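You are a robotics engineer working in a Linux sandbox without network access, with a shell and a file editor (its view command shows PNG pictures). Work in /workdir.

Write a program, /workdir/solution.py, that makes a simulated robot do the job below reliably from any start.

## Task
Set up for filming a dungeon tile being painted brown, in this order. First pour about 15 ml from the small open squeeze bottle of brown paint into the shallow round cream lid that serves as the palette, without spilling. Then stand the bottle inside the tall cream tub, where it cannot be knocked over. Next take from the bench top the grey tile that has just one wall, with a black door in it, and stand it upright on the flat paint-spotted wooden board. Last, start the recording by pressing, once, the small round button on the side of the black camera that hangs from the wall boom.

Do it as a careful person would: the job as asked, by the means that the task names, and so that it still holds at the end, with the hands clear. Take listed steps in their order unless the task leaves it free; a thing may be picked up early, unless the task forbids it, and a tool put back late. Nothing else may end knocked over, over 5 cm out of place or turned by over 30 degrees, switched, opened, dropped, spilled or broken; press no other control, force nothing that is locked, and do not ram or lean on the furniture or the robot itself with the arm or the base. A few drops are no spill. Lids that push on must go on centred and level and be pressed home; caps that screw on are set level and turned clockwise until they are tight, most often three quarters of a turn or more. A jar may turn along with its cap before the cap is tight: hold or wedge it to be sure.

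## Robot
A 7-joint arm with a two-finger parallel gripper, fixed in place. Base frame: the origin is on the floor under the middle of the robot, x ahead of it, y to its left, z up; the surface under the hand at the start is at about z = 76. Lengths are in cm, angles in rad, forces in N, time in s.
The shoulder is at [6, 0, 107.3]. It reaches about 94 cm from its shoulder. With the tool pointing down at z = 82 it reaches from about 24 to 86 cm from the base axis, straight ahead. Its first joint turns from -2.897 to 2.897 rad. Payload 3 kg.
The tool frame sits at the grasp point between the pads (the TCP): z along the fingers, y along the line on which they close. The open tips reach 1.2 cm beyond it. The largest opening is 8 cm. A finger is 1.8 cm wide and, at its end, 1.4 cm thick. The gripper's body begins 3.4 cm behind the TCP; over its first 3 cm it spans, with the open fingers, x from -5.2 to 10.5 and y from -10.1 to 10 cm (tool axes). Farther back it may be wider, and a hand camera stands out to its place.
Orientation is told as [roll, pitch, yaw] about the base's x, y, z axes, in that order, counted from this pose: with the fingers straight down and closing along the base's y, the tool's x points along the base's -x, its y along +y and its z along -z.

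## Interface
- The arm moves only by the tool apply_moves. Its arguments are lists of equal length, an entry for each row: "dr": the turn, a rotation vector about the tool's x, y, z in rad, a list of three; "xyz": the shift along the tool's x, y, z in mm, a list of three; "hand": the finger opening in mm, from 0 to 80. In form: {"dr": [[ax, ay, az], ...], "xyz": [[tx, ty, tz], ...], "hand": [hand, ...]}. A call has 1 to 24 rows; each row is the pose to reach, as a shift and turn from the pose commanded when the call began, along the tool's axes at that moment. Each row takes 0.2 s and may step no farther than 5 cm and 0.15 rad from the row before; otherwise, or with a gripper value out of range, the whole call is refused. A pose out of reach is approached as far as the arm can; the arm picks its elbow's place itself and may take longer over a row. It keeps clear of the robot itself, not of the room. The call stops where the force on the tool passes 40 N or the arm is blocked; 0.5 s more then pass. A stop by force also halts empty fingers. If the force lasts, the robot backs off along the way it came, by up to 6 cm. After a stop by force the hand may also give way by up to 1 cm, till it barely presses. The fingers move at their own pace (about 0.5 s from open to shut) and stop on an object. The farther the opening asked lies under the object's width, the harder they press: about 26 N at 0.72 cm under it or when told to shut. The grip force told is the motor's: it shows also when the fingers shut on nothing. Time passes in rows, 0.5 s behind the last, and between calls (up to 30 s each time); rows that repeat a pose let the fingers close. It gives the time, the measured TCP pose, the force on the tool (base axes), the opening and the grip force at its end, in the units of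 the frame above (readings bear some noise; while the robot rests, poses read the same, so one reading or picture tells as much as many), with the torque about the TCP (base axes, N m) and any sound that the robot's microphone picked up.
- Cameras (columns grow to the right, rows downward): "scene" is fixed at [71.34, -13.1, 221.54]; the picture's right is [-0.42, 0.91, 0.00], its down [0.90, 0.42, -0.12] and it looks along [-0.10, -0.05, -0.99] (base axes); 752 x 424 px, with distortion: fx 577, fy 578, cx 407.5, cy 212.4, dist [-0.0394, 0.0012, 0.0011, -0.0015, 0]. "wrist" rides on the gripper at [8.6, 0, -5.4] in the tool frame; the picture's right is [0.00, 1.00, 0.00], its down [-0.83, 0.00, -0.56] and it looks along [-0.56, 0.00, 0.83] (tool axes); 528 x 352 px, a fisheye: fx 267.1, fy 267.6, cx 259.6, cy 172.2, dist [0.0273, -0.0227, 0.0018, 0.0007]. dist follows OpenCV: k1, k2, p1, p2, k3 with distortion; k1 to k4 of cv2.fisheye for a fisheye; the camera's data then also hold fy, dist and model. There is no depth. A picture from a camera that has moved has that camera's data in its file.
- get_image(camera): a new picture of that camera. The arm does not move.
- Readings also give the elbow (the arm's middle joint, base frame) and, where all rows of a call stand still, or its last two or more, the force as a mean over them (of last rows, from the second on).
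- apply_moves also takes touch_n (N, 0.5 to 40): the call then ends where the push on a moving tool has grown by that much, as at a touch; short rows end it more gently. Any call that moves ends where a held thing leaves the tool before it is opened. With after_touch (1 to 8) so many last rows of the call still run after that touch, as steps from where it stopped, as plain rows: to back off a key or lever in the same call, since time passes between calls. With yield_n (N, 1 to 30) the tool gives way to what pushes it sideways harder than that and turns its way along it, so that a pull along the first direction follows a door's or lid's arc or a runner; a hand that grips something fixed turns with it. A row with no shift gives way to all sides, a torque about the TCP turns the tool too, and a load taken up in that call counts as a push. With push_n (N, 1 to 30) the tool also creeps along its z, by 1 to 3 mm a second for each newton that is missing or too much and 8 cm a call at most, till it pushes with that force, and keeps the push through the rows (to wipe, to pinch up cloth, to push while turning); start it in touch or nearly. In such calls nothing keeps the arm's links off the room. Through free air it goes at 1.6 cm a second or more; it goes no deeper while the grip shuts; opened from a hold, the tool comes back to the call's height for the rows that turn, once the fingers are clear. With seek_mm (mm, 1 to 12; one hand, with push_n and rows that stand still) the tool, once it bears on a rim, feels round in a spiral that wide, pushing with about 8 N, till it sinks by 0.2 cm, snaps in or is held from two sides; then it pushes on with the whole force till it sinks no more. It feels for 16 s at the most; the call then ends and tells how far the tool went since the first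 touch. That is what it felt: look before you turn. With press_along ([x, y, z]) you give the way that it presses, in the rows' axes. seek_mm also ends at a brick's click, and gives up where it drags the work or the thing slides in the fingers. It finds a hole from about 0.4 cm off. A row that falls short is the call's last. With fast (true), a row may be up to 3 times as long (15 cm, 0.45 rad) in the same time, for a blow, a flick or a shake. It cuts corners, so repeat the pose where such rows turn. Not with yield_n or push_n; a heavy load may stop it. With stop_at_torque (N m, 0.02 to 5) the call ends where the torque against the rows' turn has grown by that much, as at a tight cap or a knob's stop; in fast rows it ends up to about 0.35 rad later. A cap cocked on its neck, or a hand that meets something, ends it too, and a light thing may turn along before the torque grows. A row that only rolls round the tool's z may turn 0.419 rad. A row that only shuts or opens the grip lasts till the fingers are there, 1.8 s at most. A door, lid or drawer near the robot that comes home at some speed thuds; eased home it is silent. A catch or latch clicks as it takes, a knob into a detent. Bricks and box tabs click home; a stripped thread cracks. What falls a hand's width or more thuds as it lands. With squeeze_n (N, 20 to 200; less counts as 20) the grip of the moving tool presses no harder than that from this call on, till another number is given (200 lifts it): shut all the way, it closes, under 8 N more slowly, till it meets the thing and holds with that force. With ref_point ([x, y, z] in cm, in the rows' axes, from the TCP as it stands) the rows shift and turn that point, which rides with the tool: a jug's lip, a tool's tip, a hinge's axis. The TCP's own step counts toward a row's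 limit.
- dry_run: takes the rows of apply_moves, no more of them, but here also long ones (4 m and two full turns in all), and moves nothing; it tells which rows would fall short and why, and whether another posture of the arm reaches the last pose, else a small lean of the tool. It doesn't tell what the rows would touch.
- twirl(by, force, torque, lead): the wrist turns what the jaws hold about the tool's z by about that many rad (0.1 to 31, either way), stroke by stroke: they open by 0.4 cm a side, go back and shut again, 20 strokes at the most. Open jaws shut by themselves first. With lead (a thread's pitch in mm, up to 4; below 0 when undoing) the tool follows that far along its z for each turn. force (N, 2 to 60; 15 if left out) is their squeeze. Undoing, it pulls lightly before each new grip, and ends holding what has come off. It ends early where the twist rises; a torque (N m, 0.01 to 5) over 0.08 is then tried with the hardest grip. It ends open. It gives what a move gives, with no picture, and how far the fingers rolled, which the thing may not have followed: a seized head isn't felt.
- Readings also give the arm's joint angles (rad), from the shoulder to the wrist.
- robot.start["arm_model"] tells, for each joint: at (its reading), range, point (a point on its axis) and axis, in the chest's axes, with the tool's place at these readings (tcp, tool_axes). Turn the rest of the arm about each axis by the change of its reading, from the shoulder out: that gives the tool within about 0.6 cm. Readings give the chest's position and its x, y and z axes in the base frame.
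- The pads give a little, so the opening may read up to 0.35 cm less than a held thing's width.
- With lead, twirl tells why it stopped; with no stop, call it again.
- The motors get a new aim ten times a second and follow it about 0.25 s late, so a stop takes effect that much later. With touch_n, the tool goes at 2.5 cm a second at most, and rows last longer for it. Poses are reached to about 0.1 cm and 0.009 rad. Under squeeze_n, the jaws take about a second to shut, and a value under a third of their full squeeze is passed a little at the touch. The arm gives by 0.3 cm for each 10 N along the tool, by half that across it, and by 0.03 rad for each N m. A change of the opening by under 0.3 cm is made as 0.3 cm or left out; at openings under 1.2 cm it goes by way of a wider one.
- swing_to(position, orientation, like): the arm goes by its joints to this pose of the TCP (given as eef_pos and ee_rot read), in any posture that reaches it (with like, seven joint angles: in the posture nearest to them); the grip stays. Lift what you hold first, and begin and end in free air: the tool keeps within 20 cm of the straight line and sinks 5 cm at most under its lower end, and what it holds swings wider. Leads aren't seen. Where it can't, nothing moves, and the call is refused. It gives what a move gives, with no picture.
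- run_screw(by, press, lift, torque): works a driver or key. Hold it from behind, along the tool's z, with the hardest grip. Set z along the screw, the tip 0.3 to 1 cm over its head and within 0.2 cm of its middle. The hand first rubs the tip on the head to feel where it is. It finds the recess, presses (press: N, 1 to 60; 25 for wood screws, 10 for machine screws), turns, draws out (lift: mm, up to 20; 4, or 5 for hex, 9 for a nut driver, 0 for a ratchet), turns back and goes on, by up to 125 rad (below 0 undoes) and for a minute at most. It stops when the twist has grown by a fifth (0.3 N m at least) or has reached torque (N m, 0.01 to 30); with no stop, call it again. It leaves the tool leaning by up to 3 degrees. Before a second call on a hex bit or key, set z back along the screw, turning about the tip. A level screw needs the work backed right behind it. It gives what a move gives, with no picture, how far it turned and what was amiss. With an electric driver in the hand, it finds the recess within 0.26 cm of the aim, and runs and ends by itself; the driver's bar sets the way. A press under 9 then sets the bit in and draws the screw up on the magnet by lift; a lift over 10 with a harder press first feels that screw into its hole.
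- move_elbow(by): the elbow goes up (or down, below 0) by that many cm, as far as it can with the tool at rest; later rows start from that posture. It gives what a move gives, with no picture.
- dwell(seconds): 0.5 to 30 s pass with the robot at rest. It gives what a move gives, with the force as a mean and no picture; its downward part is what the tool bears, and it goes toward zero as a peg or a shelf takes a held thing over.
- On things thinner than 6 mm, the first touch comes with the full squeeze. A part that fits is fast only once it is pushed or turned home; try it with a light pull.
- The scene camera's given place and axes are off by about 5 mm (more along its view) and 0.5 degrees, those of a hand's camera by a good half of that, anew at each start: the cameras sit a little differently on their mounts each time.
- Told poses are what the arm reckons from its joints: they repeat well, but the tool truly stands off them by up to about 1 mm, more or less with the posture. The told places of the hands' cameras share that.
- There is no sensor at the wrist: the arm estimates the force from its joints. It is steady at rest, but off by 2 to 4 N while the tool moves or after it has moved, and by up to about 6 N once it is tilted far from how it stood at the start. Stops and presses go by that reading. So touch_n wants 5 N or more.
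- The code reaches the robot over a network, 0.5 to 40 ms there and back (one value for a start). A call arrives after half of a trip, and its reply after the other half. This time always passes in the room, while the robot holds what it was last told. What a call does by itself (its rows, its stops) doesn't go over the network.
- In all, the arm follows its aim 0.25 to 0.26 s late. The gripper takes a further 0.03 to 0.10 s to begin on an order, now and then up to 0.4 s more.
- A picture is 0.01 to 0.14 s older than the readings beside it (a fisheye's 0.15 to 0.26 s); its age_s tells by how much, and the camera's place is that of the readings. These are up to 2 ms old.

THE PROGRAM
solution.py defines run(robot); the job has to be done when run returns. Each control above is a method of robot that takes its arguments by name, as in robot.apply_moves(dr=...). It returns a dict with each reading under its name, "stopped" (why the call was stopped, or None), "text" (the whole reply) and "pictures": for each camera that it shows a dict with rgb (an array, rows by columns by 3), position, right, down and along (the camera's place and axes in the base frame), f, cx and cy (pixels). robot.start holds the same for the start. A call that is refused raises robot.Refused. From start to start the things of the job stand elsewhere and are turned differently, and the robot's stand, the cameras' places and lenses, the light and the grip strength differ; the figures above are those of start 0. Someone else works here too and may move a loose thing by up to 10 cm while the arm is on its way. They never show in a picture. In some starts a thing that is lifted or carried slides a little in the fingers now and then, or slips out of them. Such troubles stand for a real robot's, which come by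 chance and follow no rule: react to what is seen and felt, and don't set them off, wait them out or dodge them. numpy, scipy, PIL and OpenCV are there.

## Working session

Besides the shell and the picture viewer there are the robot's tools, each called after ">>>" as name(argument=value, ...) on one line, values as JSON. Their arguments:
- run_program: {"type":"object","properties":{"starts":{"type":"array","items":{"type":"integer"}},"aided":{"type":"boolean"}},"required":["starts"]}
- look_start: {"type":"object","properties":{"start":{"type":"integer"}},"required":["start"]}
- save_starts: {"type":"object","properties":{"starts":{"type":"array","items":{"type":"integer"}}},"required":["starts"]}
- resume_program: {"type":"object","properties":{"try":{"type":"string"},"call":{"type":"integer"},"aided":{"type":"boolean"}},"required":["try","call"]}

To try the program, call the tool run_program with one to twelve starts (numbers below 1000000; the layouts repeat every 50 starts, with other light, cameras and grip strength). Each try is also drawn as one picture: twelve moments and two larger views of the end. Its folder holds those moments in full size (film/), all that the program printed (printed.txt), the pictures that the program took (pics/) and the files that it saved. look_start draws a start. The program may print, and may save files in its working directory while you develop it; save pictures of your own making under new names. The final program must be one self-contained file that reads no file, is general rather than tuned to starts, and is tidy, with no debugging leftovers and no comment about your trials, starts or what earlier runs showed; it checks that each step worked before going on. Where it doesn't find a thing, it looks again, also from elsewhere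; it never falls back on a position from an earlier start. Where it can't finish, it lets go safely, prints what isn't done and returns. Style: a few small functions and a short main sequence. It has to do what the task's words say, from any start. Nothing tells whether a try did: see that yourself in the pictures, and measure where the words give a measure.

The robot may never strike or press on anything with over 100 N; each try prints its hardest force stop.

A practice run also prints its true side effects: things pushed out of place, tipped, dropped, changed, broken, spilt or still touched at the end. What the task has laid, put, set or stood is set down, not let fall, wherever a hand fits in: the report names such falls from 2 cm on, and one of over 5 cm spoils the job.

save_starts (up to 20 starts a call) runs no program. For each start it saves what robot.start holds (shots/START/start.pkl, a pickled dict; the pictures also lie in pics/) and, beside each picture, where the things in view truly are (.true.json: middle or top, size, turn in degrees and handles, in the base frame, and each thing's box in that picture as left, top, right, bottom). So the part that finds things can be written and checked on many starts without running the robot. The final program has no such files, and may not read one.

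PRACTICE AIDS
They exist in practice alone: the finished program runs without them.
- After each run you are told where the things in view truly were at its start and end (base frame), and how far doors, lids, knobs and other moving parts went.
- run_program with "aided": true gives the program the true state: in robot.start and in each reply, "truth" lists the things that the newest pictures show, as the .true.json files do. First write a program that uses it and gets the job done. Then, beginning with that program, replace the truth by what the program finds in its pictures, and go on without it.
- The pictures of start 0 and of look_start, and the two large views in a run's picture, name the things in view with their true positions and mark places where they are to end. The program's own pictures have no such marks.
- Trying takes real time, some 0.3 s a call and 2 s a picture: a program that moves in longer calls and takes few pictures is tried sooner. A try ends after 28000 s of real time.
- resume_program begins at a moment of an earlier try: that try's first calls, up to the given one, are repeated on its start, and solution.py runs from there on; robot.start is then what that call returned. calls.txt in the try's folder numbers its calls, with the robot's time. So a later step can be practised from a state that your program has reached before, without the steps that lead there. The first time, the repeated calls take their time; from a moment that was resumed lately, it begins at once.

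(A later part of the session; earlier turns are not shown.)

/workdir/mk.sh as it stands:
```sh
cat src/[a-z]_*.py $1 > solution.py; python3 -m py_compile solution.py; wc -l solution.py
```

View /workdir/v/a.png

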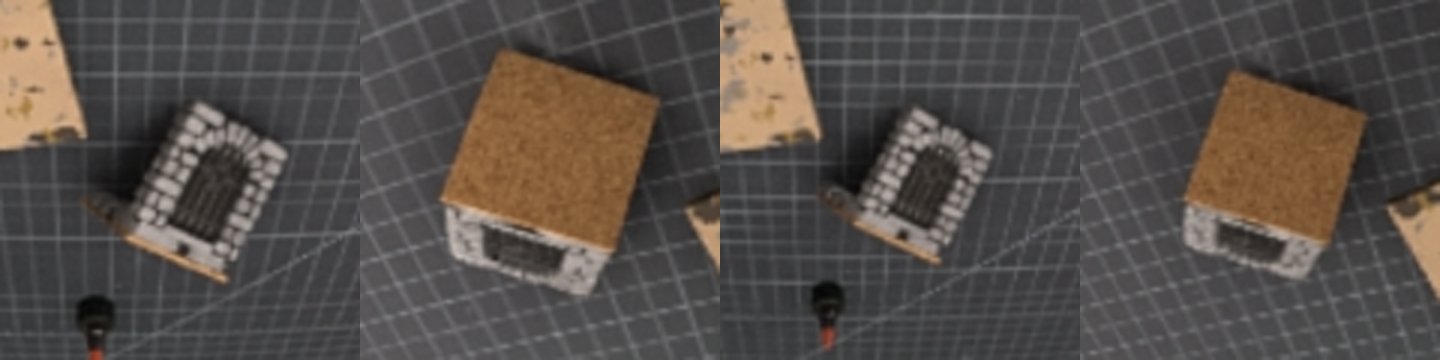

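```bash
cd /workdir && sh mk.sh dev_log.py
```

```text
1300 solution.py
```

>>> run_program(starts=[18,20,21,22,23,25,26,27], aided=true)

```text
start 18: the program ran to its end; ended at 244 s after 116 calls; force stops 0; side effects: none; picture: runs/039_start18/film.png
truly, at the start (base frame, cm): earth stone paint bottle middle [70.5, 16.8, 81.1], turned 21.0 degrees; palette lid middle [78.1, -0.2, 76.9], turned 102.0 degrees; cream mixing tub middle [81.2, 42.9, 80.0], turned -92.0 degrees; single doorway tile middle [53.9, 41.7, 78.9], turned -167.0 degrees; drying board middle [60.0, 3.0, 76.3], turned -106.0 degrees
truly, at the end (base frame, cm): earth stone paint bottle middle [81.0, 42.8, 81.5], turned 36.0 degrees; palette lid middle [78.1, -0.2, 76.9], turned 102.0 degrees; cream mixing tub middle [81.2, 42.9, 80.0], turned -92.0 degrees; single doorway tile middle [59.9, 3.0, 79.5], turned 179.0 degrees; drying board middle [60.0, 3.0, 76.3], turned -106.0 degrees
truly, parts that move: overhead camera turns from -35 (shut) to 35 (open) degrees: -35 at the start, -35 to -34.9 on the way, -34.9 at the end; overhead camera record key slides from 0 (shut) to 2 (open) mm: -0 at the start, -0 to 1.3 on the way, -0 at the end; camera boom turns from -12 (shut) to 75 (open) degrees: -12 at the start, -12 to -12 on the way, -12 at the end
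tight | (86.0) | ml 10.1 | tight | tight | (87.0) | ml 11.2 | tight | tight | (88.5) | ml 17.3 | button [ 79.23   7.3  103.53] yaw -28 q 0.89 | depth [ 0.09 -0.04  0.04] click | cpu 75

start 20: the program ran to its end; ended at 273 s after 124 calls; force stops 0; side effects: none; picture: runs/039_start20/film.png
truly, at the start (base frame, cm): earth stone paint bottle middle [65.2, 39.2, 81.1], turned -33.0 degrees; palette lid middle [44.3, 23.7, 76.9], turned -177.0 degrees; cream mixing tub middle [83.7, 27.0, 80.0], turned 173.0 degrees; single doorway tile middle [57.9, 24.1, 78.9], turned 141.0 degrees; drying board middle [34.4, 41.2, 76.3], turned 88.0 degrees; overhead camera record key middle [46.3, 8.9, 103.5], slid to -0.0 (shut 0.0, open 0.2); overhead camera middle [44.6, 6.0, 102.7], turned to -35.0 degrees (shut -35.0, open 35.0); camera boom middle [72.1, 4.2, 142.0], turned to -12.0 degrees (shut -12.0, open 75.0)
truly, at the end (base frame, cm): earth stone paint bottle middle [83.5, 27.1, 81.5], turned -126.0 degrees; palette lid middle [44.3, 23.7, 76.9], turned -177.0 degrees; cream mixing tub middle [83.7, 27.0, 80.0], turned 173.0 degrees; single doorway tile middle [34.6, 41.7, 79.5], turned 178.0 degrees; drying board middle [34.4, 41.2, 76.3], turned 88.0 degrees; overhead camera middle [44.6, 6.0, 102.7], turned to -35.0 degrees (shut -35.0, open 35.0)
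truly, parts that move: overhead camera record key slides from 0 (shut) to 2 (open) mm: -0 at the start, -0 to 1.3 on the way, -0 at the end; overhead camera turns from -35 (shut) to 35 (open) degrees: -35 at the start, -35 to -35 on the way, -35 at the end; camera boom turns from -12 (shut) to 75 (open) degrees: -12 at the start, -12 to -12 on the way, -12 at the end; centre unit first drawer slides from 0 (shut) to 110 (open) mm: -0 at the start, -0 to -0 on the way, -0 at the end; centre unit second drawer slides from 0 (shut) to 110 (open) mm: 0 at the start, 0 to 0 on the way, 0 at the end
survey missed tile | (86.0) | ml 7.0 | (88.1) | ml 12.2 | (88.4) | ml 14.0 | button [ 46.29   8.99 103.63] yaw -72 q 0.97 | depth [-0.02  0.01  0.05] click | cpu 107

start 21: the program ran to its end; ended at 172 s after 87 calls; force stops 0; side effects: none; picture: runs/039_start21/film.png
truly, at the start (base frame, cm): earth stone paint bottle middle [60.3, -40.5, 81.1], turned -84.0 degrees; palette lid middle [42.8, -39.6, 76.9], turned 30.0 degrees; cream mixing tub middle [82.1, -41.6, 80.0], turned -173.0 degrees; single doorway tile middle [52.2, -17.7, 78.9], turned 92.0 degrees; drying board middle [28.6, -24.0, 76.3], turned 111.0 degrees; overhead camera record key middle [46.3, -41.1, 103.5], slid to -0.0 (shut 0.0, open 0.2); overhead camera middle [44.6, -44.0, 102.7], turned to -35.0 degrees (shut -35.0, open 35.0); camera boom middle [72.1, -45.8, 142.0], turned to -12.0 degrees (shut -12.0, open 75.0); earth stone paint bottle cap middle [60.0, -15.0, 77.9], turned -90.0 degrees; blue acrylic bottle cap middle [86.2, -7.7, 96.5], turned -107.0 degrees
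truly, at the end (base frame, cm): earth stone paint bottle middle [82.1, -41.8, 81.5], turned -54.0 degrees; palette lid middle [42.8, -39.6, 76.9], turned 30.0 degrees; cream mixing tub middle [82.1, -41.6, 80.0], turned -173.0 degrees; single doorway tile middle [28.5, -24.3, 79.5], turned -129.0 degrees; drying board middle [28.6, -24.0, 76.3], turned 111.0 degrees; overhead camera middle [44.6, -44.0, 102.7], turned to -34.5 degrees (shut -35.0, open 35.0)
truly, parts that move: overhead camera record key slides from 0 (shut) to 2 (open) mm: -0 at the start, -0 to 1.5 on the way, -0 at the end; overhead camera turns from -35 (shut) to 35 (open) degrees: -35 at the start, -35 to -34.5 on the way, -34.5 at the end; camera boom turns from -12 (shut) to 75 (open) degrees: -12 at the start, -12 to -12 on the way, -12 at the end; centre unit first drawer slides from 0 (shut) to 110 (open) mm: -0 at the start, -0 to -0 on the way, -0 at the end; centre unit second drawer slides from 0 (shut) to 110 (open) mm: 0 at the start, 0 to 0 on the way, 0 at the end; centre unit third drawer slides from 0 (shut) to 110 (open) mm: 0 at the start, 0 to 0 on the way, 0 at the end
tight | (85.7) | ml 15.0 | button [ 46.34 -40.91 103.63] yaw -73 q 0.86 | depth [ 0.08  0.03 -0.03] click | cpu 65

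start 22: the program ran to its end; ended at 66 s after 24 calls; force stops 3, the hardest at 58 N; side effects: none; picture: runs/039_start22/film.png
truly, at the start (base frame, cm): earth stone paint bottle middle [47.8, 42.0, 81.1], turned 128.0 degrees; palette lid middle [57.1, 17.1, 76.9], turned 48.0 degrees; cream mixing tub middle [68.8, 61.7, 80.0], turned -33.0 degrees; single doorway tile middle [24.4, 43.6, 78.9], turned 154.0 degrees; drying board middle [32.5, 20.9, 76.3], turned 120.0 degrees
truly, at the end (base frame, cm): earth stone paint bottle middle [47.8, 42.0, 81.1], turned 128.0 degrees; palette lid middle [57.1, 17.1, 76.9], turned 48.0 degrees; cream mixing tub middle [68.8, 61.7, 80.0], turned -33.0 degrees; single doorway tile middle [24.4, 43.6, 78.9], turned 154.0 degrees; drying board middle [32.5, 20.9, 76.3], turned 120.0 degrees; overhead camera middle [49.9, 28.8, 102.7], turned to -35.0 degrees (shut -35.0, open 35.0)
truly, parts that move: overhead camera record key slides from 0 (shut) to 2 (open) mm: -0 at the start, -0 to -0 on the way, -0 at the end; overhead camera turns from -35 (shut) to 35 (open) degrees: -35 at the start, -35 to -35 on the way, -35 at the end; camera boom turns from -12 (shut) to 75 (open) degrees: -9.8 at the start, -9.8 to -4 on the way, -4 at the end
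Stopped, as the arm was stopped: the arm was blocked (forearm on something outside); the commanded pose is now the measured one. Not done: pour the paint; stand the bottle in the tub; stand the tile on the board; start the recording
STOP 15 travel the force on the tool passed its limit at 40 N (the readings are from after | TROUBLE the arm was stopped: the force on the tool passed its limit at | STOP 17 travel the force on the tool passed its limit at 58 N (the readings are from after | TROUBLE the arm was stopped: the force on the tool passed its limit at | STOP 19 travel the force on the tool passed its limit at 40 N (the readings are from after | TROUBLE the arm was stopped: the force on the tool passed its limit at | STOP 21 travel the arm was blocked (forearm on something outside); the commanded pose is n | TROUBLE the arm was stopped: the arm was blocked (forearm on something | cpu 45

start 23: the program ran to its end; ended at 246 s after 120 calls; force stops 0; side effects: none; picture: runs/039_start23/film.png
truly, at the start (base frame, cm): earth stone paint bottle middle [79.5, 26.5, 81.1], turned -171.0 degrees; palette lid middle [71.6, -5.8, 76.9], turned 4.0 degrees; cream mixing tub middle [61.3, 33.0, 80.0], turned -48.0 degrees; single doorway tile middle [76.9, 16.4, 78.9], turned -100.0 degrees; drying board middle [64.0, 11.1, 76.3], turned -34.0 degrees; overhead camera middle [83.9, 7.5, 102.7], turned to -35.0 degrees (shut -35.0, open 35.0)
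truly, at the end (base frame, cm): earth stone paint bottle middle [61.3, 33.5, 81.5], turned 129.0 degrees; palette lid middle [71.6, -5.8, 76.9], turned 4.0 degrees; cream mixing tub middle [61.3, 33.0, 80.0], turned -48.0 degrees; single doorway tile middle [64.1, 11.2, 79.5], turned -140.0 degrees; drying board middle [64.0, 11.1, 76.3], turned -34.0 degrees
truly, parts that move: overhead camera turns from -35 (shut) to 35 (open) degrees: -35 at the start, -35 to -34.2 on the way, -34.2 at the end; overhead camera record key slides from 0 (shut) to 2 (open) mm: -0 at the start, -0 to 1.5 on the way, -0 at the end
(85.9) | ml 8.1 | (87.8) | ml 9.2 | (89.5) | ml 15.7 | button [ 82.91  10.92 103.29] yaw -30 q 0.93 | depth [ 0.1  -0.    0.08] click | cpu 68

start 25: the program ran to its end; ended at 246 s after 121 calls; force stops 0; side effects: none; picture: runs/039_start25/film.png
truly, at the start (base frame, cm): earth stone paint bottle middle [18.3, 69.9, 81.1], turned 106.0 degrees; palette lid middle [50.1, 44.3, 76.9], turned -28.0 degrees; cream mixing tub middle [30.7, 85.1, 80.0], turned 131.0 degrees; single doorway tile middle [23.4, 42.1, 78.9], turned 28.0 degrees; drying board middle [42.0, 58.0, 76.3], turned 88.0 degrees; grey floor tile middle [-14.0, 58.0, 76.4], turned 5.0 degrees
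truly, at the end (base frame, cm): earth stone paint bottle middle [30.6, 85.0, 81.5], turned 44.0 degrees; palette lid middle [50.1, 44.3, 76.9], turned -28.0 degrees; cream mixing tub middle [30.7, 85.1, 80.0], turned 131.0 degrees; single doorway tile middle [42.5, 57.8, 79.5], turned -2.0 degrees; drying board middle [42.0, 58.0, 76.3], turned 88.0 degrees; overhead camera middle [49.0, 49.6, 102.7], turned to -35.0 degrees (shut -35.0, open 35.0)
truly, parts that move: overhead camera turns from -35 (shut) to 35 (open) degrees: -35 at the start, -35 to -35 on the way, -35 at the end; camera boom turns from -12 (shut) to 75 (open) degrees: -12 at the start, -12 to -12 on the way, -12 at the end; tripod camera shutter key slides from 0 (shut) to 2 (open) mm: -0 at the start, -0 to -0 on the way, -0 at the end; centre unit first drawer slides from 0 (shut) to 110 (open) mm: -0 at the start, -0 to -0 on the way, -0 at the end; overhead camera record key slides from 0 (shut) to 2 (open) mm: -0 at the start, -0 to 1.3 on the way, -0 at the end
tight | (85.8) | ml 7.0 | (88.0) | ml 10.5 | (89.2) | ml 16.2 | button [ 46.24  51.34 103.55] yaw 17 q 0.89 | depth [-0.18 -0.    0.08] click | cpu 71

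start 26: the program ran to its end; ended at 229 s after 120 calls; force stops 2, the hardest at 48 N; side effects: none; picture: runs/039_start26/film.png
truly, at the start (base frame, cm): earth stone paint bottle middle [67.3, 44.0, 81.1], turned -67.0 degrees; palette lid middle [59.7, 7.5, 76.9], turned -171.0 degrees; cream mixing tub middle [82.2, 19.1, 80.0], turned -138.0 degrees; single doorway tile middle [67.8, 18.2, 78.9], turned -54.0 degrees; drying board middle [44.3, 20.7, 76.3], turned 43.0 degrees; overhead camera middle [80.3, 4.0, 102.7], turned to -35.0 degrees (shut -35.0, open 35.0)
truly, at the end (base frame, cm): earth stone paint bottle middle [82.0, 19.1, 81.5], turned -174.0 degrees; palette lid middle [59.7, 7.5, 76.9], turned -171.0 degrees; cream mixing tub middle [82.2, 19.1, 80.0], turned -138.0 degrees; single doorway tile middle [44.7, 20.5, 79.5], turned -14.0 degrees; drying board middle [44.3, 20.7, 76.3], turned 43.0 degrees
truly, parts that move: overhead camera turns from -35 (shut) to 35 (open) degrees: -35 at the start, -35 to -34.9 on the way, -34.9 at the end; overhead camera record key slides from 0 (shut) to 2 (open) mm: -0 at the start, -0 to 1.3 on the way, -0 at the end; camera boom turns from -12 (shut) to 75 (open) degrees: -12 at the start, -12 to -10.6 on the way, -12 at the end
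At the button: the arm was stopped: stopped in row 2: the force on the tool passed its limit at 48 N (the readings are from after the stop); the commanded pose is now the measured one
(86.0) | ml 8.7 | (88.0) | ml 14.1 | follow [ 0.   0.  -0.   3.6] -0.65 | button [ 81.46   6.56 103.45] yaw -52 q 0.51 | STOP 95 press_button stopped in row 3: the force on the tool passed its limit at 41 N (the readi | depth [-3.12 -0.48  2.05] None | STOP 96 press_button stopped in row 2: the force on the tool passed its limit at 48 N (the readi | MOVED overhead camera record key [ 79.5   7.2 103.5]->[ 78.4   8.5 103.5] tilt None call 101 | MOVED overhead camera [ 80.3   4.  102.7]->[ 79.2   5.2 102.7] tilt None call 101 | MOVED camera boom [101.   22.1 142. ]->[100.4  22.8 142. ] tilt None call 101 | button [ 79.53   7.96 102.89] yaw -37 q 0.56 | depth [ 0.14 -0.17 -0.01] None | MOVED overhead camera record key [ 78.4   8.5 103.5]->[ 79.4   7.3 103.5] tilt None call 111 | MOVED overhead camera [ 79.2   5.2 102.7]->[ 80.3   4.  102.7] tilt None call 111 | MOVED camera boom [100.4  22.8 142. ]->[101.   22.2 142. ] tilt None call 113 | button [ 79.36   7.35 103.63] yaw -28 q 0.91 | depth [ 0.07 -0.02 -0.01] click | cpu 67

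start 27: the program ran to its end; ended at 279 s after 139 calls; force stops 0; side effects: none; picture: runs/039_start27/film.png
truly, at the start (base frame, cm): earth stone paint bottle middle [41.2, 78.4, 81.1], turned -116.0 degrees; palette lid middle [56.5, 43.6, 76.9], turned 168.0 degrees; cream mixing tub middle [30.5, 80.5, 80.0], turned -136.0 degrees; single doorway tile middle [5.4, 75.9, 78.9], turned 19.0 degrees; drying board middle [26.1, 54.0, 76.3], turned 137.0 degrees; overhead camera middle [34.4, 42.9, 102.7], turned to -35.0 degrees (shut -35.0, open 35.0)
truly, at the end (base frame, cm): earth stone paint bottle middle [30.5, 80.4, 81.5], turned -34.0 degrees; palette lid middle [56.5, 43.6, 76.9], turned 168.0 degrees; cream mixing tub middle [30.5, 80.5, 80.0], turned -136.0 degrees; single doorway tile middle [26.0, 53.8, 79.5], turned 2.0 degrees; drying board middle [26.1, 54.0, 76.3], turned 137.0 degrees; overhead camera middle [34.4, 42.9, 102.7], turned to -35.0 degrees (shut -35.0, open 35.0)
truly, parts that move: overhead camera turns from -35 (shut) to 35 (open) degrees: -35 at the start, -35 to -35 on the way, -35 at the end; spare toggle switch turns from -20 (shut) to 20 (open) degrees: -20 at the start, -20 to -20 on the way, -20 at the end; camera boom turns from -12 (shut) to 75 (open) degrees: -12 at the start, -12 to -12 on the way, -12 at the end; tripod camera shutter key slides from 0 (shut) to 2 (open) mm: -0 at the start, -0 to -0 on the way, -0 at the end; tripod camera record key slides from 0 (shut) to 2 (open) mm: -0 at the start, -0 to -0 on the way, -0 at the end; overhead camera record key slides from 0 (shut) to 2 (open) mm: -0 at the start, -0 to 1.4 on the way, -0 at the end
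dim bottle [ 0.02 -0.19  0.  ] 0.37 | follow [ 0.7 -0.1  0.   0. ] -0.42 | follow [ 0.  -0.1  0.1 11.3] -0.44 | SLID bottle 42 [-0.4 -0.   0.4  2.6] | (85.8) | ml 2.8 | tight | follow [ 0.  -0.2  0.1 14.8] -0.57 | MOVED paper towel on the roll [74.2 43.6 89.8]->[80.7 46.2 89.9] tilt None call 58 | MOVED paper towel on the roll [80.7 46.2 89.9]->[74.2 43.6 89.8] tilt None call 61 | MOVED paper towel on the roll [74.2 43.6 89.8]->[80.7 46.2 89.9] tilt None call 61 | MOVED paper towel on the roll [80.7 46.2 89.9]->[74.2 43.6 89.8] tilt None call 63 | MOVED paper towel on the roll [74.2 43.6 89.8]->[80.7 46.2 89.9] tilt None call 63 | (88.1) | SLID bottle 67 [-0.5  0.   0.5 -1.9] | MOVED paper towel on the roll [80.7 46.2 89.9]->[74.2 43.6 89.8] tilt None call 67 | follow [ 0.  -0.2  0.1 20.5] -0.55 | ml 18.2 | regrip | dim bottle [-0.19 -0.15  0.  ] 0.37 | follow [0.8 0.  0.1 0. ] -0.38 | follow [ 0.  -0.1 -0.2  6.9] -0.51 | SLID bottle 98 [-0.5  0.   0.7  6.7] | button [ 33.61  45.96 103.32] yaw -29 q 0.96 | depth [-0.25  0.05 -0.01] click | cpu 85
```

```bash
cd /workdir && ls && wc -l src/*.py && cat src/a_geom.py src/a_note.py src/b_sight.py
```

```text
__pycache__
base.py
dev_log.py
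dev_restore.py
dev_world.py
ed.py
ex1.py
ex10.py
ex11.py
ex12.py
ex2.py
ex3.py
ex4.py
ex5.py
ex6.py
ex7.py
ex8.py
ex9.py
kin.py
lib.py
lst.py
m1.py
m2.py
m3.py
m4.py
m5.py
m6.py
m7.py
mk.sh
mont.py
o1.txt
o2.txt
par.sh
pics
runs
rv.py
shots
solution.py
src
src_v1
start0
t1.py
t10.py
t11.py
t12.py
t13.py
t14.py
t15.py
t16.py
t17.py
t18.py
t19.py
t2.py
t20.py
t21.py
t22.py
t23.py
t24.py
t25.py
t26.py
t27.py
t28.py
t29.py
t3.py
t30.py
t31.py
t32.py
t33.py
t34.py
t35.py
t35.sh
t36.py
t37.py
t38.py
t39.py
t4.py
t40.py
t41.py
t42.py
t43.py
t44.py
t45.py
t46.py
t5.py
t6.py
t7.py
t8.py
t9.py
truth.py
v
vis.py
which.txt
   80 src/a_geom.py
   12 src/a_note.py
  292 src/b_sight.py
  311 src/c_arm.py
  207 src/d_scene.py
  353 src/e_job.py
 1255 total
"""Pour paint into the palette lid, stand the bottle in the tub, put the doorway
tile on the board and press the record button of the hanging camera.

Lengths are in cm, angles in rad; poses are 4 x 4 matrices in the base frame."""
from itertools import product

import cv2
import numpy as np
from scipy.ndimage import binary_erosion
from scipy.optimize import minimize
from scipy.spatial import cKDTree
from scipy.spatial.transform import Rotation

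BENCH = 76.0
DEG = np.pi / 180
DOWN = np.diag([-1.0, 1.0, -1.0, 1.0])
UPRIGHT = np.eye(4)
HEADINGS = np.arange(0, 360, 15) * DEG
RANDOM = np.random.default_rng(0)


class Trouble(Exception):
    """A step can't be done."""


# ---------------------------------------------------------------- geometry

def shift(x=0.0, y=0.0, z=0.0):
    pose = np.eye(4)
    pose[:3, 3] = x, y, z
    return pose


def turn(axis, angle):
    pose = np.eye(4)
    i, j = {"x": (1, 2), "y": (2, 0), "z": (0, 1)}[axis]
    pose[i, i] = pose[j, j] = np.cos(angle)
    pose[j, i], pose[i, j] = np.sin(angle), -np.sin(angle)
    return pose


def standing(place):
    """The pose of a thing that stands on the bench at place = (x, y, yaw)."""
    return shift(place[0], place[1], BENCH) @ turn("z", place[2])


def leaning(heading, lean):
    """The tool, turned from straight down until its fingers lean toward heading."""
    return turn("z", heading) @ turn("y", -lean) @ DOWN


def apply(pose, points):
    return np.asarray(points, float) @ pose[:3, :3].T + pose[:3, 3]


def between(a, b, count):
    """Poses on the straight way from a (left out) to b."""
    part = np.linspace(0, 1, count + 1)[1:, None]
    spin = Rotation.from_matrix(a[:3, :3].T @ b[:3, :3]).as_rotvec()
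    poses = np.tile(np.eye(4), (count, 1, 1))
    poses[:, :3, :3] = a[:3, :3] @ Rotation.from_rotvec(part * spin).as_matrix()
    poses[:, :3, 3] = a[:3, 3] + part * (b[:3, 3] - a[:3, 3])
    return poses


def apart(a, b):
    """Distance and angle between two poses."""
    cos = (np.trace(a[:3, :3].T @ b[:3, :3]) - 1) / 2
    return np.linalg.norm(a[:3, 3] - b[:3, 3]), np.arccos(np.clip(cos, -1, 1))


def rings(*profile, count=24):
    """Points on circles about the z axis, one circle for each (radius, height)."""
    a = np.linspace(0, 2 * np.pi, count, endpoint=False)
    return np.concatenate([np.c_[r * np.cos(a), r * np.sin(a), 0 * a + z] for r, z in profile])


def box(xs, ys, zs):
    return np.array(list(product(xs, ys, zs)), float)



NOTES, BRIEF = [], []


def note(*words):
    NOTES.append(" ".join(map(str, words)))


def brief(text):
    note(text)
    BRIEF.append(text)

# ---------------------------------------------------------------- the things

def ball(centre, radius):
    return rings(*[(radius * np.sin(a), radius * np.cos(a)) for a in (0.4, 1, 1.57, 2.14, 2.74)],
                 count=10) + centre


def rod(a, b, radius, pieces):
    ends = np.linspace(a, b, pieces + 1)
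    return [np.r_[ball(p, radius), ball(q, radius)] for p, q in zip(ends, ends[1:])]


# Lightness, warmth and greenness against the cutting mat (log units): middle and spread.
COLOURS = {
    "mat": ((0.05, 0, 0), (0.35, 0.04, 0.04)),
    "floor": ((0.1, 0.37, 0.18), (0.3, 0.04, 0.035)),
    "black": ((-0.85, 0.13, 0), (0.3, 0.08, 0.07)),
    "grey": ((0.45, 0.13, 0), (0.3, 0.035, 0.035)),
    "stone": ((0.25, 0.14, 0), (0.4, 0.04, 0.035)),
    "ivory": ((0.5, 0.27, 0.09), (0.4, 0.05, 0.04)),
    "cream": ((0.4, 0.39, 0.18), (0.45, 0.06, 0.045)),
    "tan": ((0.7, 0.46, 0.05), (0.25, 0.09, 0.04)),
    "brown": ((0.1, 0.5, 0.12), (0.3, 0.11, 0.05)),
    "paint": ((0, 0.62, 0.16), (0.2, 0.1, 0.05)),
    "wet": ((0.45, 1.15, 0.3), (0.3, 0.22, 0.12)),
    "green": ((0, 0.15, 0.5), (0.35, 0.25, 0.17)),
}
BOTTLE_HEIGHT, BOTTLE_RADIUS, MOUTH_RADIUS = 10.1, 1.6, 0.55
LID_HEIGHT, LID_RIM, LID_BORE, LID_FLOOR = 1.8, 2.8, 2.55, 0.28
TUB_HEIGHT, TUB_FLOOR = 8.0, 0.4
BOARD_SIZE, BOARD_HEIGHT = np.array([14, 11]), 0.6
WALL_MIDDLE, WALL_THICKNESS, TILE_WIDTH = 1.85, 1.4, 5.1
BUTTON = np.array([-2.9, 2.3, 27.5])  # on the camera's side; it is pressed along the camera's x
KNOB, KNOB_RADIUS = np.array([-4.8, 4.36, 27.8]), 1.35  # the top of the clamp knob beside it

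# Each thing is a list of convex parts (colours, points); later parts hide earlier ones.
FLOOR_PARTS = [("grey black", box((-2.55, 2.55), (-2.55, 2.55), (0.4, 0.85))),
               ("grey", box((-2.3, 2.3), (-2.3, 2.3), [0.85]))]
WALL_PARTS = [("grey black", box((1.15, 2.55), (-2.55, 2.55), (0.8, 5.8))),
              ("grey", box((1.3, 2.4), (-2.4, 2.4), [5.8]))]
CAMERA_BODY = apply(shift(z=26.5) @ turn("x", 15 * DEG), box((-2.4, 1.8), (-3.9, 4.6), (-1.5, 1.5)))
BOOM = [(-0.6, 2.8, 30), (3.6, 5.3, 69), (13.3, 33, 74.5)]
SHAPES = {
    "bottle": [("brown green ivory", rings((1.6, 0.1), (1.6, 4.7))),
               ("paint", rings((1.6, 4.8), (1.6, 7))),
               ("brown", rings((1.6, 7), (1.6, 8), (0.65, 9))),
               ("brown ivory", rings((0.62, 9), (0.62, 10.1)))],
    "lid": [("ivory", rings((2.92, 0), (2.92, 1.8))), ("ivory brown wet", rings((2.5, 1.8)))],
    "tub": [("cream", rings((3.1, 0), (3.65, 8)))],
    "cup": [("black", rings((2.6, 0), (3.1, 5)))],
    "board": [("tan", box(np.linspace(-7, 7, 5), np.linspace(-5.5, 5.5, 5), (0, 0.6)))],
    "tile": FLOOR_PARTS + WALL_PARTS,
    "floor tile": FLOOR_PARTS,
    "corner tile": FLOOR_PARTS + [(c, apply(turn("z", a), p)) for c, p in WALL_PARTS for a in (0, np.pi / 2)],
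    "camera": [("black grey", CAMERA_BODY)] + [("black", part) for part in
               [ball(KNOB + (1, 0, 0), KNOB_RADIUS), ball((0.2, -0.2, 24.2), 1.2)]
               + rod(*BOOM[:2], 0.9, 3) + rod(*BOOM[1:], 0.9, 2)],
}
# For a first search: the colour, (radius, height) of rings inside the thing and of a ring beside it.
PROBES = {
    "bottle": ("brown", [(0.5, 5), (0.5, 6.5), (0.5, 8)], (3.5, 6.5)),
    "lid": ("ivory", [(2.5, 1.8), (1.8, 1)], (4.3, 1)),
    "tub": ("cream", [(3.2, 8), (2.5, 4), (2.5, 1)], (6, 4)),
    "cup": ("black", [(0.5, 3), (2, 3)], (5.5, 3)),
    "board": ("tan", [(2.5, 0.6), (4.8, 0.6)], (10, 0.6)),
    "tile": ("grey", [(0.8, 0.9), (2, 0.9), (1.8, 3)], (5, 0.9)),
    "camera": ("black", [(1, 27), (2, 27)], (7.5, 27)),
}
OUTLINES = {"bottle": "brown green ivory paint", "lid": "brown ivory wet", "tub": "cream", "board": "tan",
            "tile": "stone"}  # the colours that end at a thing's outline
ROUND = ("bottle", "lid", "tub", "cup")
# How the tile comes to rest: upright, on its back or on either side.
TILE_RESTS = [UPRIGHT, shift(-2.9, 0, 2.55) @ turn("y", 90 * DEG),
              shift(0, 2.9, 2.55) @ turn("x", 90 * DEG), shift(0, -2.9, 2.55) @ turn("x", -90 * DEG)]
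# Arcs outside and inside the upper and the lower edge of the bottle's label, on the hand camera's side.
LABEL = np.array([rings((BOTTLE_RADIUS, z + side * step), count=120)[40:81]
                  for z, out in ((4.75, 1), (0.75, -1)) for side in (out, -out) for step in (0.04, 0.1, 0.2, 0.35)])


# ---------------------------------------------------------------- seeing

class View:
    """A picture, its colours measured against the mat, and the pixels that the robot hides."""

    def __init__(self, picture, robot_parts=(), misplaced=0.0):
        self.camera, self.eye = picture, np.array(picture["position"]) + misplaced
        self.axes = np.array([picture["right"], picture["down"], picture["along"]])
        self.rgb = picture["rgb"].astype(np.float32)
        red, green, blue = cv2.split(np.log(cv2.GaussianBlur(self.rgb, (0, 0), 0.8) + 8))
        self.tint = np.dstack([(red + green + blue) / 3, red - blue, 2 * green - red - blue])
        self.open, self.slack = np.ones(red.shape, np.float32), 1.0
        self.hide(robot_parts)
        self.open[cv2.dilate(self.rgb.max(2), np.ones((9, 9))) < 8] = 0
        tints = cv2.blur(self.tint, (5, 5))[self.open > 0][::7]
        mat = np.median(tints[tints[:, 1] <= np.percentile(tints[:, 1], 15)], 0)
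        for _ in range(3):
            mat = np.median(tints[(abs(tints - mat) < (0.5, 0.1, 0.1)).all(1)], 0)
        self.light = self.tint[..., 0].copy()
        self.tint -= mat
        self.tint[..., 0] = np.maximum(self.tint[..., 0], -1)

    def hide(self, parts):
        self.maps = {}
        for part in parts:
            if ((part - self.eye) @ self.axes[2]).min() > 0:
                cv2.fillConvexPoly(self.open, self.outline(part), 0, shift=4)

    def project(self, points):
        x, y, z = np.moveaxis((np.asarray(points) - self.eye) @ self.axes.T, -1, 0)
        k = self.camera["dist"]
        if self.camera["model"] == "fisheye":
            side = np.hypot(x, y) + 1e-9
            angle = np.minimum(np.arctan2(side, z), 1.5)
            scale = angle * np.polyval([*k[::-1], 1], angle ** 2) / side
            u, v = x * scale, y * scale
        else:
            x, y = np.clip([x, y] / np.maximum(z, 1), -2, 2)
            rr = x * x + y * y
            scale = np.polyval([k[4], k[1], k[0], 1], rr)
            u = x * scale + 2 * k[2] * x * y + k[3] * (rr + 2 * x * x)
            v = y * scale + 2 * k[3] * x * y + k[2] * (rr + 2 * y * y)
        return np.stack([self.camera["f"] * u + self.camera["cx"],
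                         self.camera["fy"] * v + self.camera["cy"]], -1).astype(np.float32)

    def bearing(self, place):
        """The heading from the camera to a place."""
        return np.arctan2(place[1] - self.eye[1], place[0] - self.eye[0])

    def outline(self, points):
        """The convex outline of points, in sixteenths of a pixel."""
        return (cv2.convexHull(self.project(points))[:, 0] * 16).round().astype(np.int32)

    def sample(self, image, points):
        """What an image of this view holds at a two-dimensional array of points (0 outside)."""
        return cv2.remap(image, self.project(points), None, cv2.INTER_LINEAR)

    def fitness(self, colour, slack=1.0):
        middle, spread = np.float32(COLOURS[colour])
        return np.exp(-0.5 * (((self.tint - middle) / spread) ** 2).sum(2) / slack ** 2)

    def lenient(self):
        """Widens the colours, for a near look that shows gloss and shade."""
        self.maps, self.slack = {}, 1.5
        return self

    def shows(self, colours):
        """For each pixel +1 where it has one of these colours, -1 where not, 0 where hidden."""
        if colours not in self.maps:
            own = sum(self.fitness(colour, self.slack) for colour in colours.split()) / self.slack ** 3
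            other = 0.02 / self.slack ** 3 + (0 if colours == "mat" else self.fitness("mat"))
            self.maps[colours] = (own - other) / (own + other) * self.open
        return self.maps[colours]

    def match(self, shape, pose, rim=0):
        """How well a shape at a pose explains the picture: (evidence, area) in square cm.

        With rim, a band that wide round the shape must not have its colour."""
        parts = [apply(pose, points) for _, points in shape]
        outlines = [self.outline(part) for part in parts]
        pixels = [np.linalg.norm(part.mean(0) - self.eye) / self.camera["f"] for part in parts]
        band, corners = int(rim / pixels[0] + 2) if rim else 0, np.concatenate(outlines) // 16
        low = np.maximum(corners.min(0) - band - 2, 0)
        high = np.minimum(corners.max(0) + band + 3, self.open.shape[::-1])
        if (high <= low).any():
            return np.zeros(2)
        window = np.s_[low[1]:high[1], low[0]:high[0]]
        votes, cover = np.zeros((2, *self.open[window].shape), np.float32)
        for (colours, _), outline, pixel in zip(shape, outlines, pixels):
            part = cv2.fillConvexPoly(np.zeros(votes.shape, np.uint8), outline - 16 * low, 255,
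                                      cv2.LINE_AA, 4) * np.float32(1 / 255)
            votes += part * (self.shows(colours)[window] * np.float32(pixel ** 2) - votes)
            cover += part * (np.float32(pixel ** 2) - cover)
        if band:
            beside = cv2.dilate(cover, np.ones((2 * band + 1,) * 2)) * (cv2.dilate(cover, np.ones((3, 3))) == 0)
            votes -= beside * np.maximum(self.shows(shape[0][0].split()[0])[window], 0)
        return np.array([votes.sum(), (cover * self.open[window]).sum()])

    def contour(self, shape, pose, colours):
        """The contrast in these colours across a shape's outline, and the most that it could be."""
        outlines = [self.outline(apply(pose, points)) for _, points in shape]
        corners = np.concatenate(outlines) // 16
        low, high = np.maximum(corners.min(0) - 12, 0), np.minimum(corners.max(0) + 13, self.open.shape[::-1])
        if (high <= low).any():
            return np.zeros(2)
        window = np.s_[low[1]:high[1], low[0]:high[0]]
        cover, seen = np.zeros(4 * (high - low)[::-1], np.uint8), self.open[window]
        for outline in outlines:
            cv2.fillConvexPoly(cover, 4 * (outline - 16 * low) + 24, 255, shift=4)
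        cover = cv2.resize(cover, seen.shape[::-1], interpolation=cv2.INTER_AREA) * seen / 255
        edge = cover * cv2.GaussianBlur(seen, (0, 0), 4) - seen * cv2.GaussianBlur(cover, (0, 0), 4)
        return np.array([(edge * self.shows(colours)[window]).sum(), abs(edge).sum()])

    def label(self, bottle):
        """How sharp (up to 1) the edges of the label are on a bottle at this pose."""
        colours = np.log(self.sample(self.rgb, apply(bottle, LABEL)) + 8).reshape(2, 2, -1, 3)
        upper, lower = colours[:, 0] - colours[:, 1]
        return np.tanh(2.5 * np.r_[upper @ (1, -1, 0), lower @ (0.5, 0, -1)]).mean()


def climb(score, start, steps, halvings):
    """Pattern search for the highest score near start."""
    best, top, steps = np.array(start, float), score(start), np.array(steps, float)
    for _ in range(halvings):
        for _ in range(12):
            before = top
            for step in np.diag(steps)[steps > 0]:
                for trial in (best + step, best - step):
                    value = score(trial)
                    if value > top:
                        best, top = trial, value
                        break
            if top == before:
                break
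        steps /= 2
    return best, top


def fit(name, views, place, rest=UPRIGHT, any_yaw=True):
    """The place near this one where the thing fits best, and the evidence for it."""
    def score(trial):
        return sum(view.match(SHAPES[name], standing(trial) @ rest)[0] for view in views)

    steps = np.array([0.8, 0.8, 0 if name in ROUND else 0.2])
    starts = [place]
    if any_yaw and name not in ROUND:
        starts = sorted(([*place[:2], yaw] for yaw in np.arange(0, 360, 15) * DEG), key=score)[-4:]
    place = max((climb(score, start, steps, 1) for start in starts), key=lambda found: found[1])[0]
    return climb(score, place, steps / 2, 3)


def refine(name, view, place, rest=UPRIGHT):
    """The place close to this one where the thing's edges are sharpest, and how sharp (up to 1)."""
    def score(step):
        trial = place + sight @ step
        contrast, length = view.contour(SHAPES[name], standing(trial) @ rest, OUTLINES[name])
        if name == "bottle":
            return 0.6 * contrast / (length + 20) + 0.4 * view.label(standing([*trial[:2], view.bearing(place)]))
        return contrast / (length + 20)

    sight = turn("z", view.bearing(place))[:3, :3]
    start = max(box((-1, -0.5, 0, 0.5, 1), (-0.8, -0.4, 0, 0.4, 0.8), [0]), key=score)
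    step, sharpness = climb(score, start, [0.3, 0.2, 0 if name in ROUND else 0.08], 4)
    return place + sight @ step, sharpness


def grid(middle, reach, cell):
    line = np.arange(-reach, reach + cell / 2, cell)
    return np.stack(np.meshgrid(middle[0] + line, middle[1] + line, [BENCH], indexing="ij"), -1)[:, :, 0]


def candidates(name, views, middle, reach, count, footing, radius):
    """The places round middle that look most like the thing by colour and size, and have footing round them."""
    def around(layer, radius):
        size = int(round(radius / 0.5))
        ring = cv2.circle(np.zeros((2 * size + 1,) * 2, np.float32), (size, size), size, 1)
        return cv2.filter2D(np.float32(layer), -1, ring / ring.sum())

    colour, inside, beside = PROBES[name]
    cells = grid(middle, reach + 12, 0.5)
    score = 0
    for (ring, height), weight in [(probe, 1 / len(inside)) for probe in inside] + [(beside, -1)]:
        layer = sum(view.sample(view.shows(colour), cells + (0, 0, height)) for view in views)
        seen = sum(view.sample(view.open, cells + (0, 0, height)) for view in views)
        score += weight * around(layer / (seen + 0.3), ring)
    score[around(footing(cells), radius) < 0.4] = -9
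    score[np.linalg.norm(cells[..., :2] - middle[:2], axis=2) > reach] = -9
    score[abs(np.linalg.norm(cells[..., :2], axis=2) - 67) > 37] = -9
    peaks = (score == cv2.dilate(score, np.ones((11, 11)))) & (score > 0.25)
    return cells[peaks][np.argsort(-score[peaks])[:count]] * (1, 1, 0)


def find(name, views, middle, reach, rests=(UPRIGHT,), count=5, vacant=None):
    """Fits the thing at its likeliest places; gives (quality up to 1, place, rest)s, the best first.

    The places have mat round them or, with vacant, lie where this function allows."""
    def on_mat(points):
        return np.max([view.sample(view.shows("mat"), points) for view in views], 0) > 0

    found, (footing, radius) = [], (vacant, 1.5) if vacant else (on_mat, PROBES[name][2][0])
    for spot in candidates(name, views, middle, reach, count, footing, radius):
        place, evidence, rest = max([(*fit(name, views, spot, rest), rest) for rest in rests], key=lambda f: f[1])
        votes, area = sum(view.match(SHAPES[name], standing(place) @ rest, 0.8) for view in views)
        if name == "tile":
            rival = max(fit(other, views, spot)[1] for other in ("floor tile", "corner tile"))
            votes = min(votes, 4 * (evidence - rival) + 0.3 * area)
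        share = footing(apply(standing(place), rings((radius, 0)))[None]).mean()
        if share > 0.3 and np.linalg.norm((place - spot)[:2]) < 6:
            found.append((votes * min(1, share / 0.7), area, place, rest))
    most = max([entry[1] for entry in found], default=0)
    return sorted([(votes / (0.7 * area + 0.3 * most + 3), place, rest) for votes, area, place, rest in found],
                  key=lambda entry: -entry[0])
```

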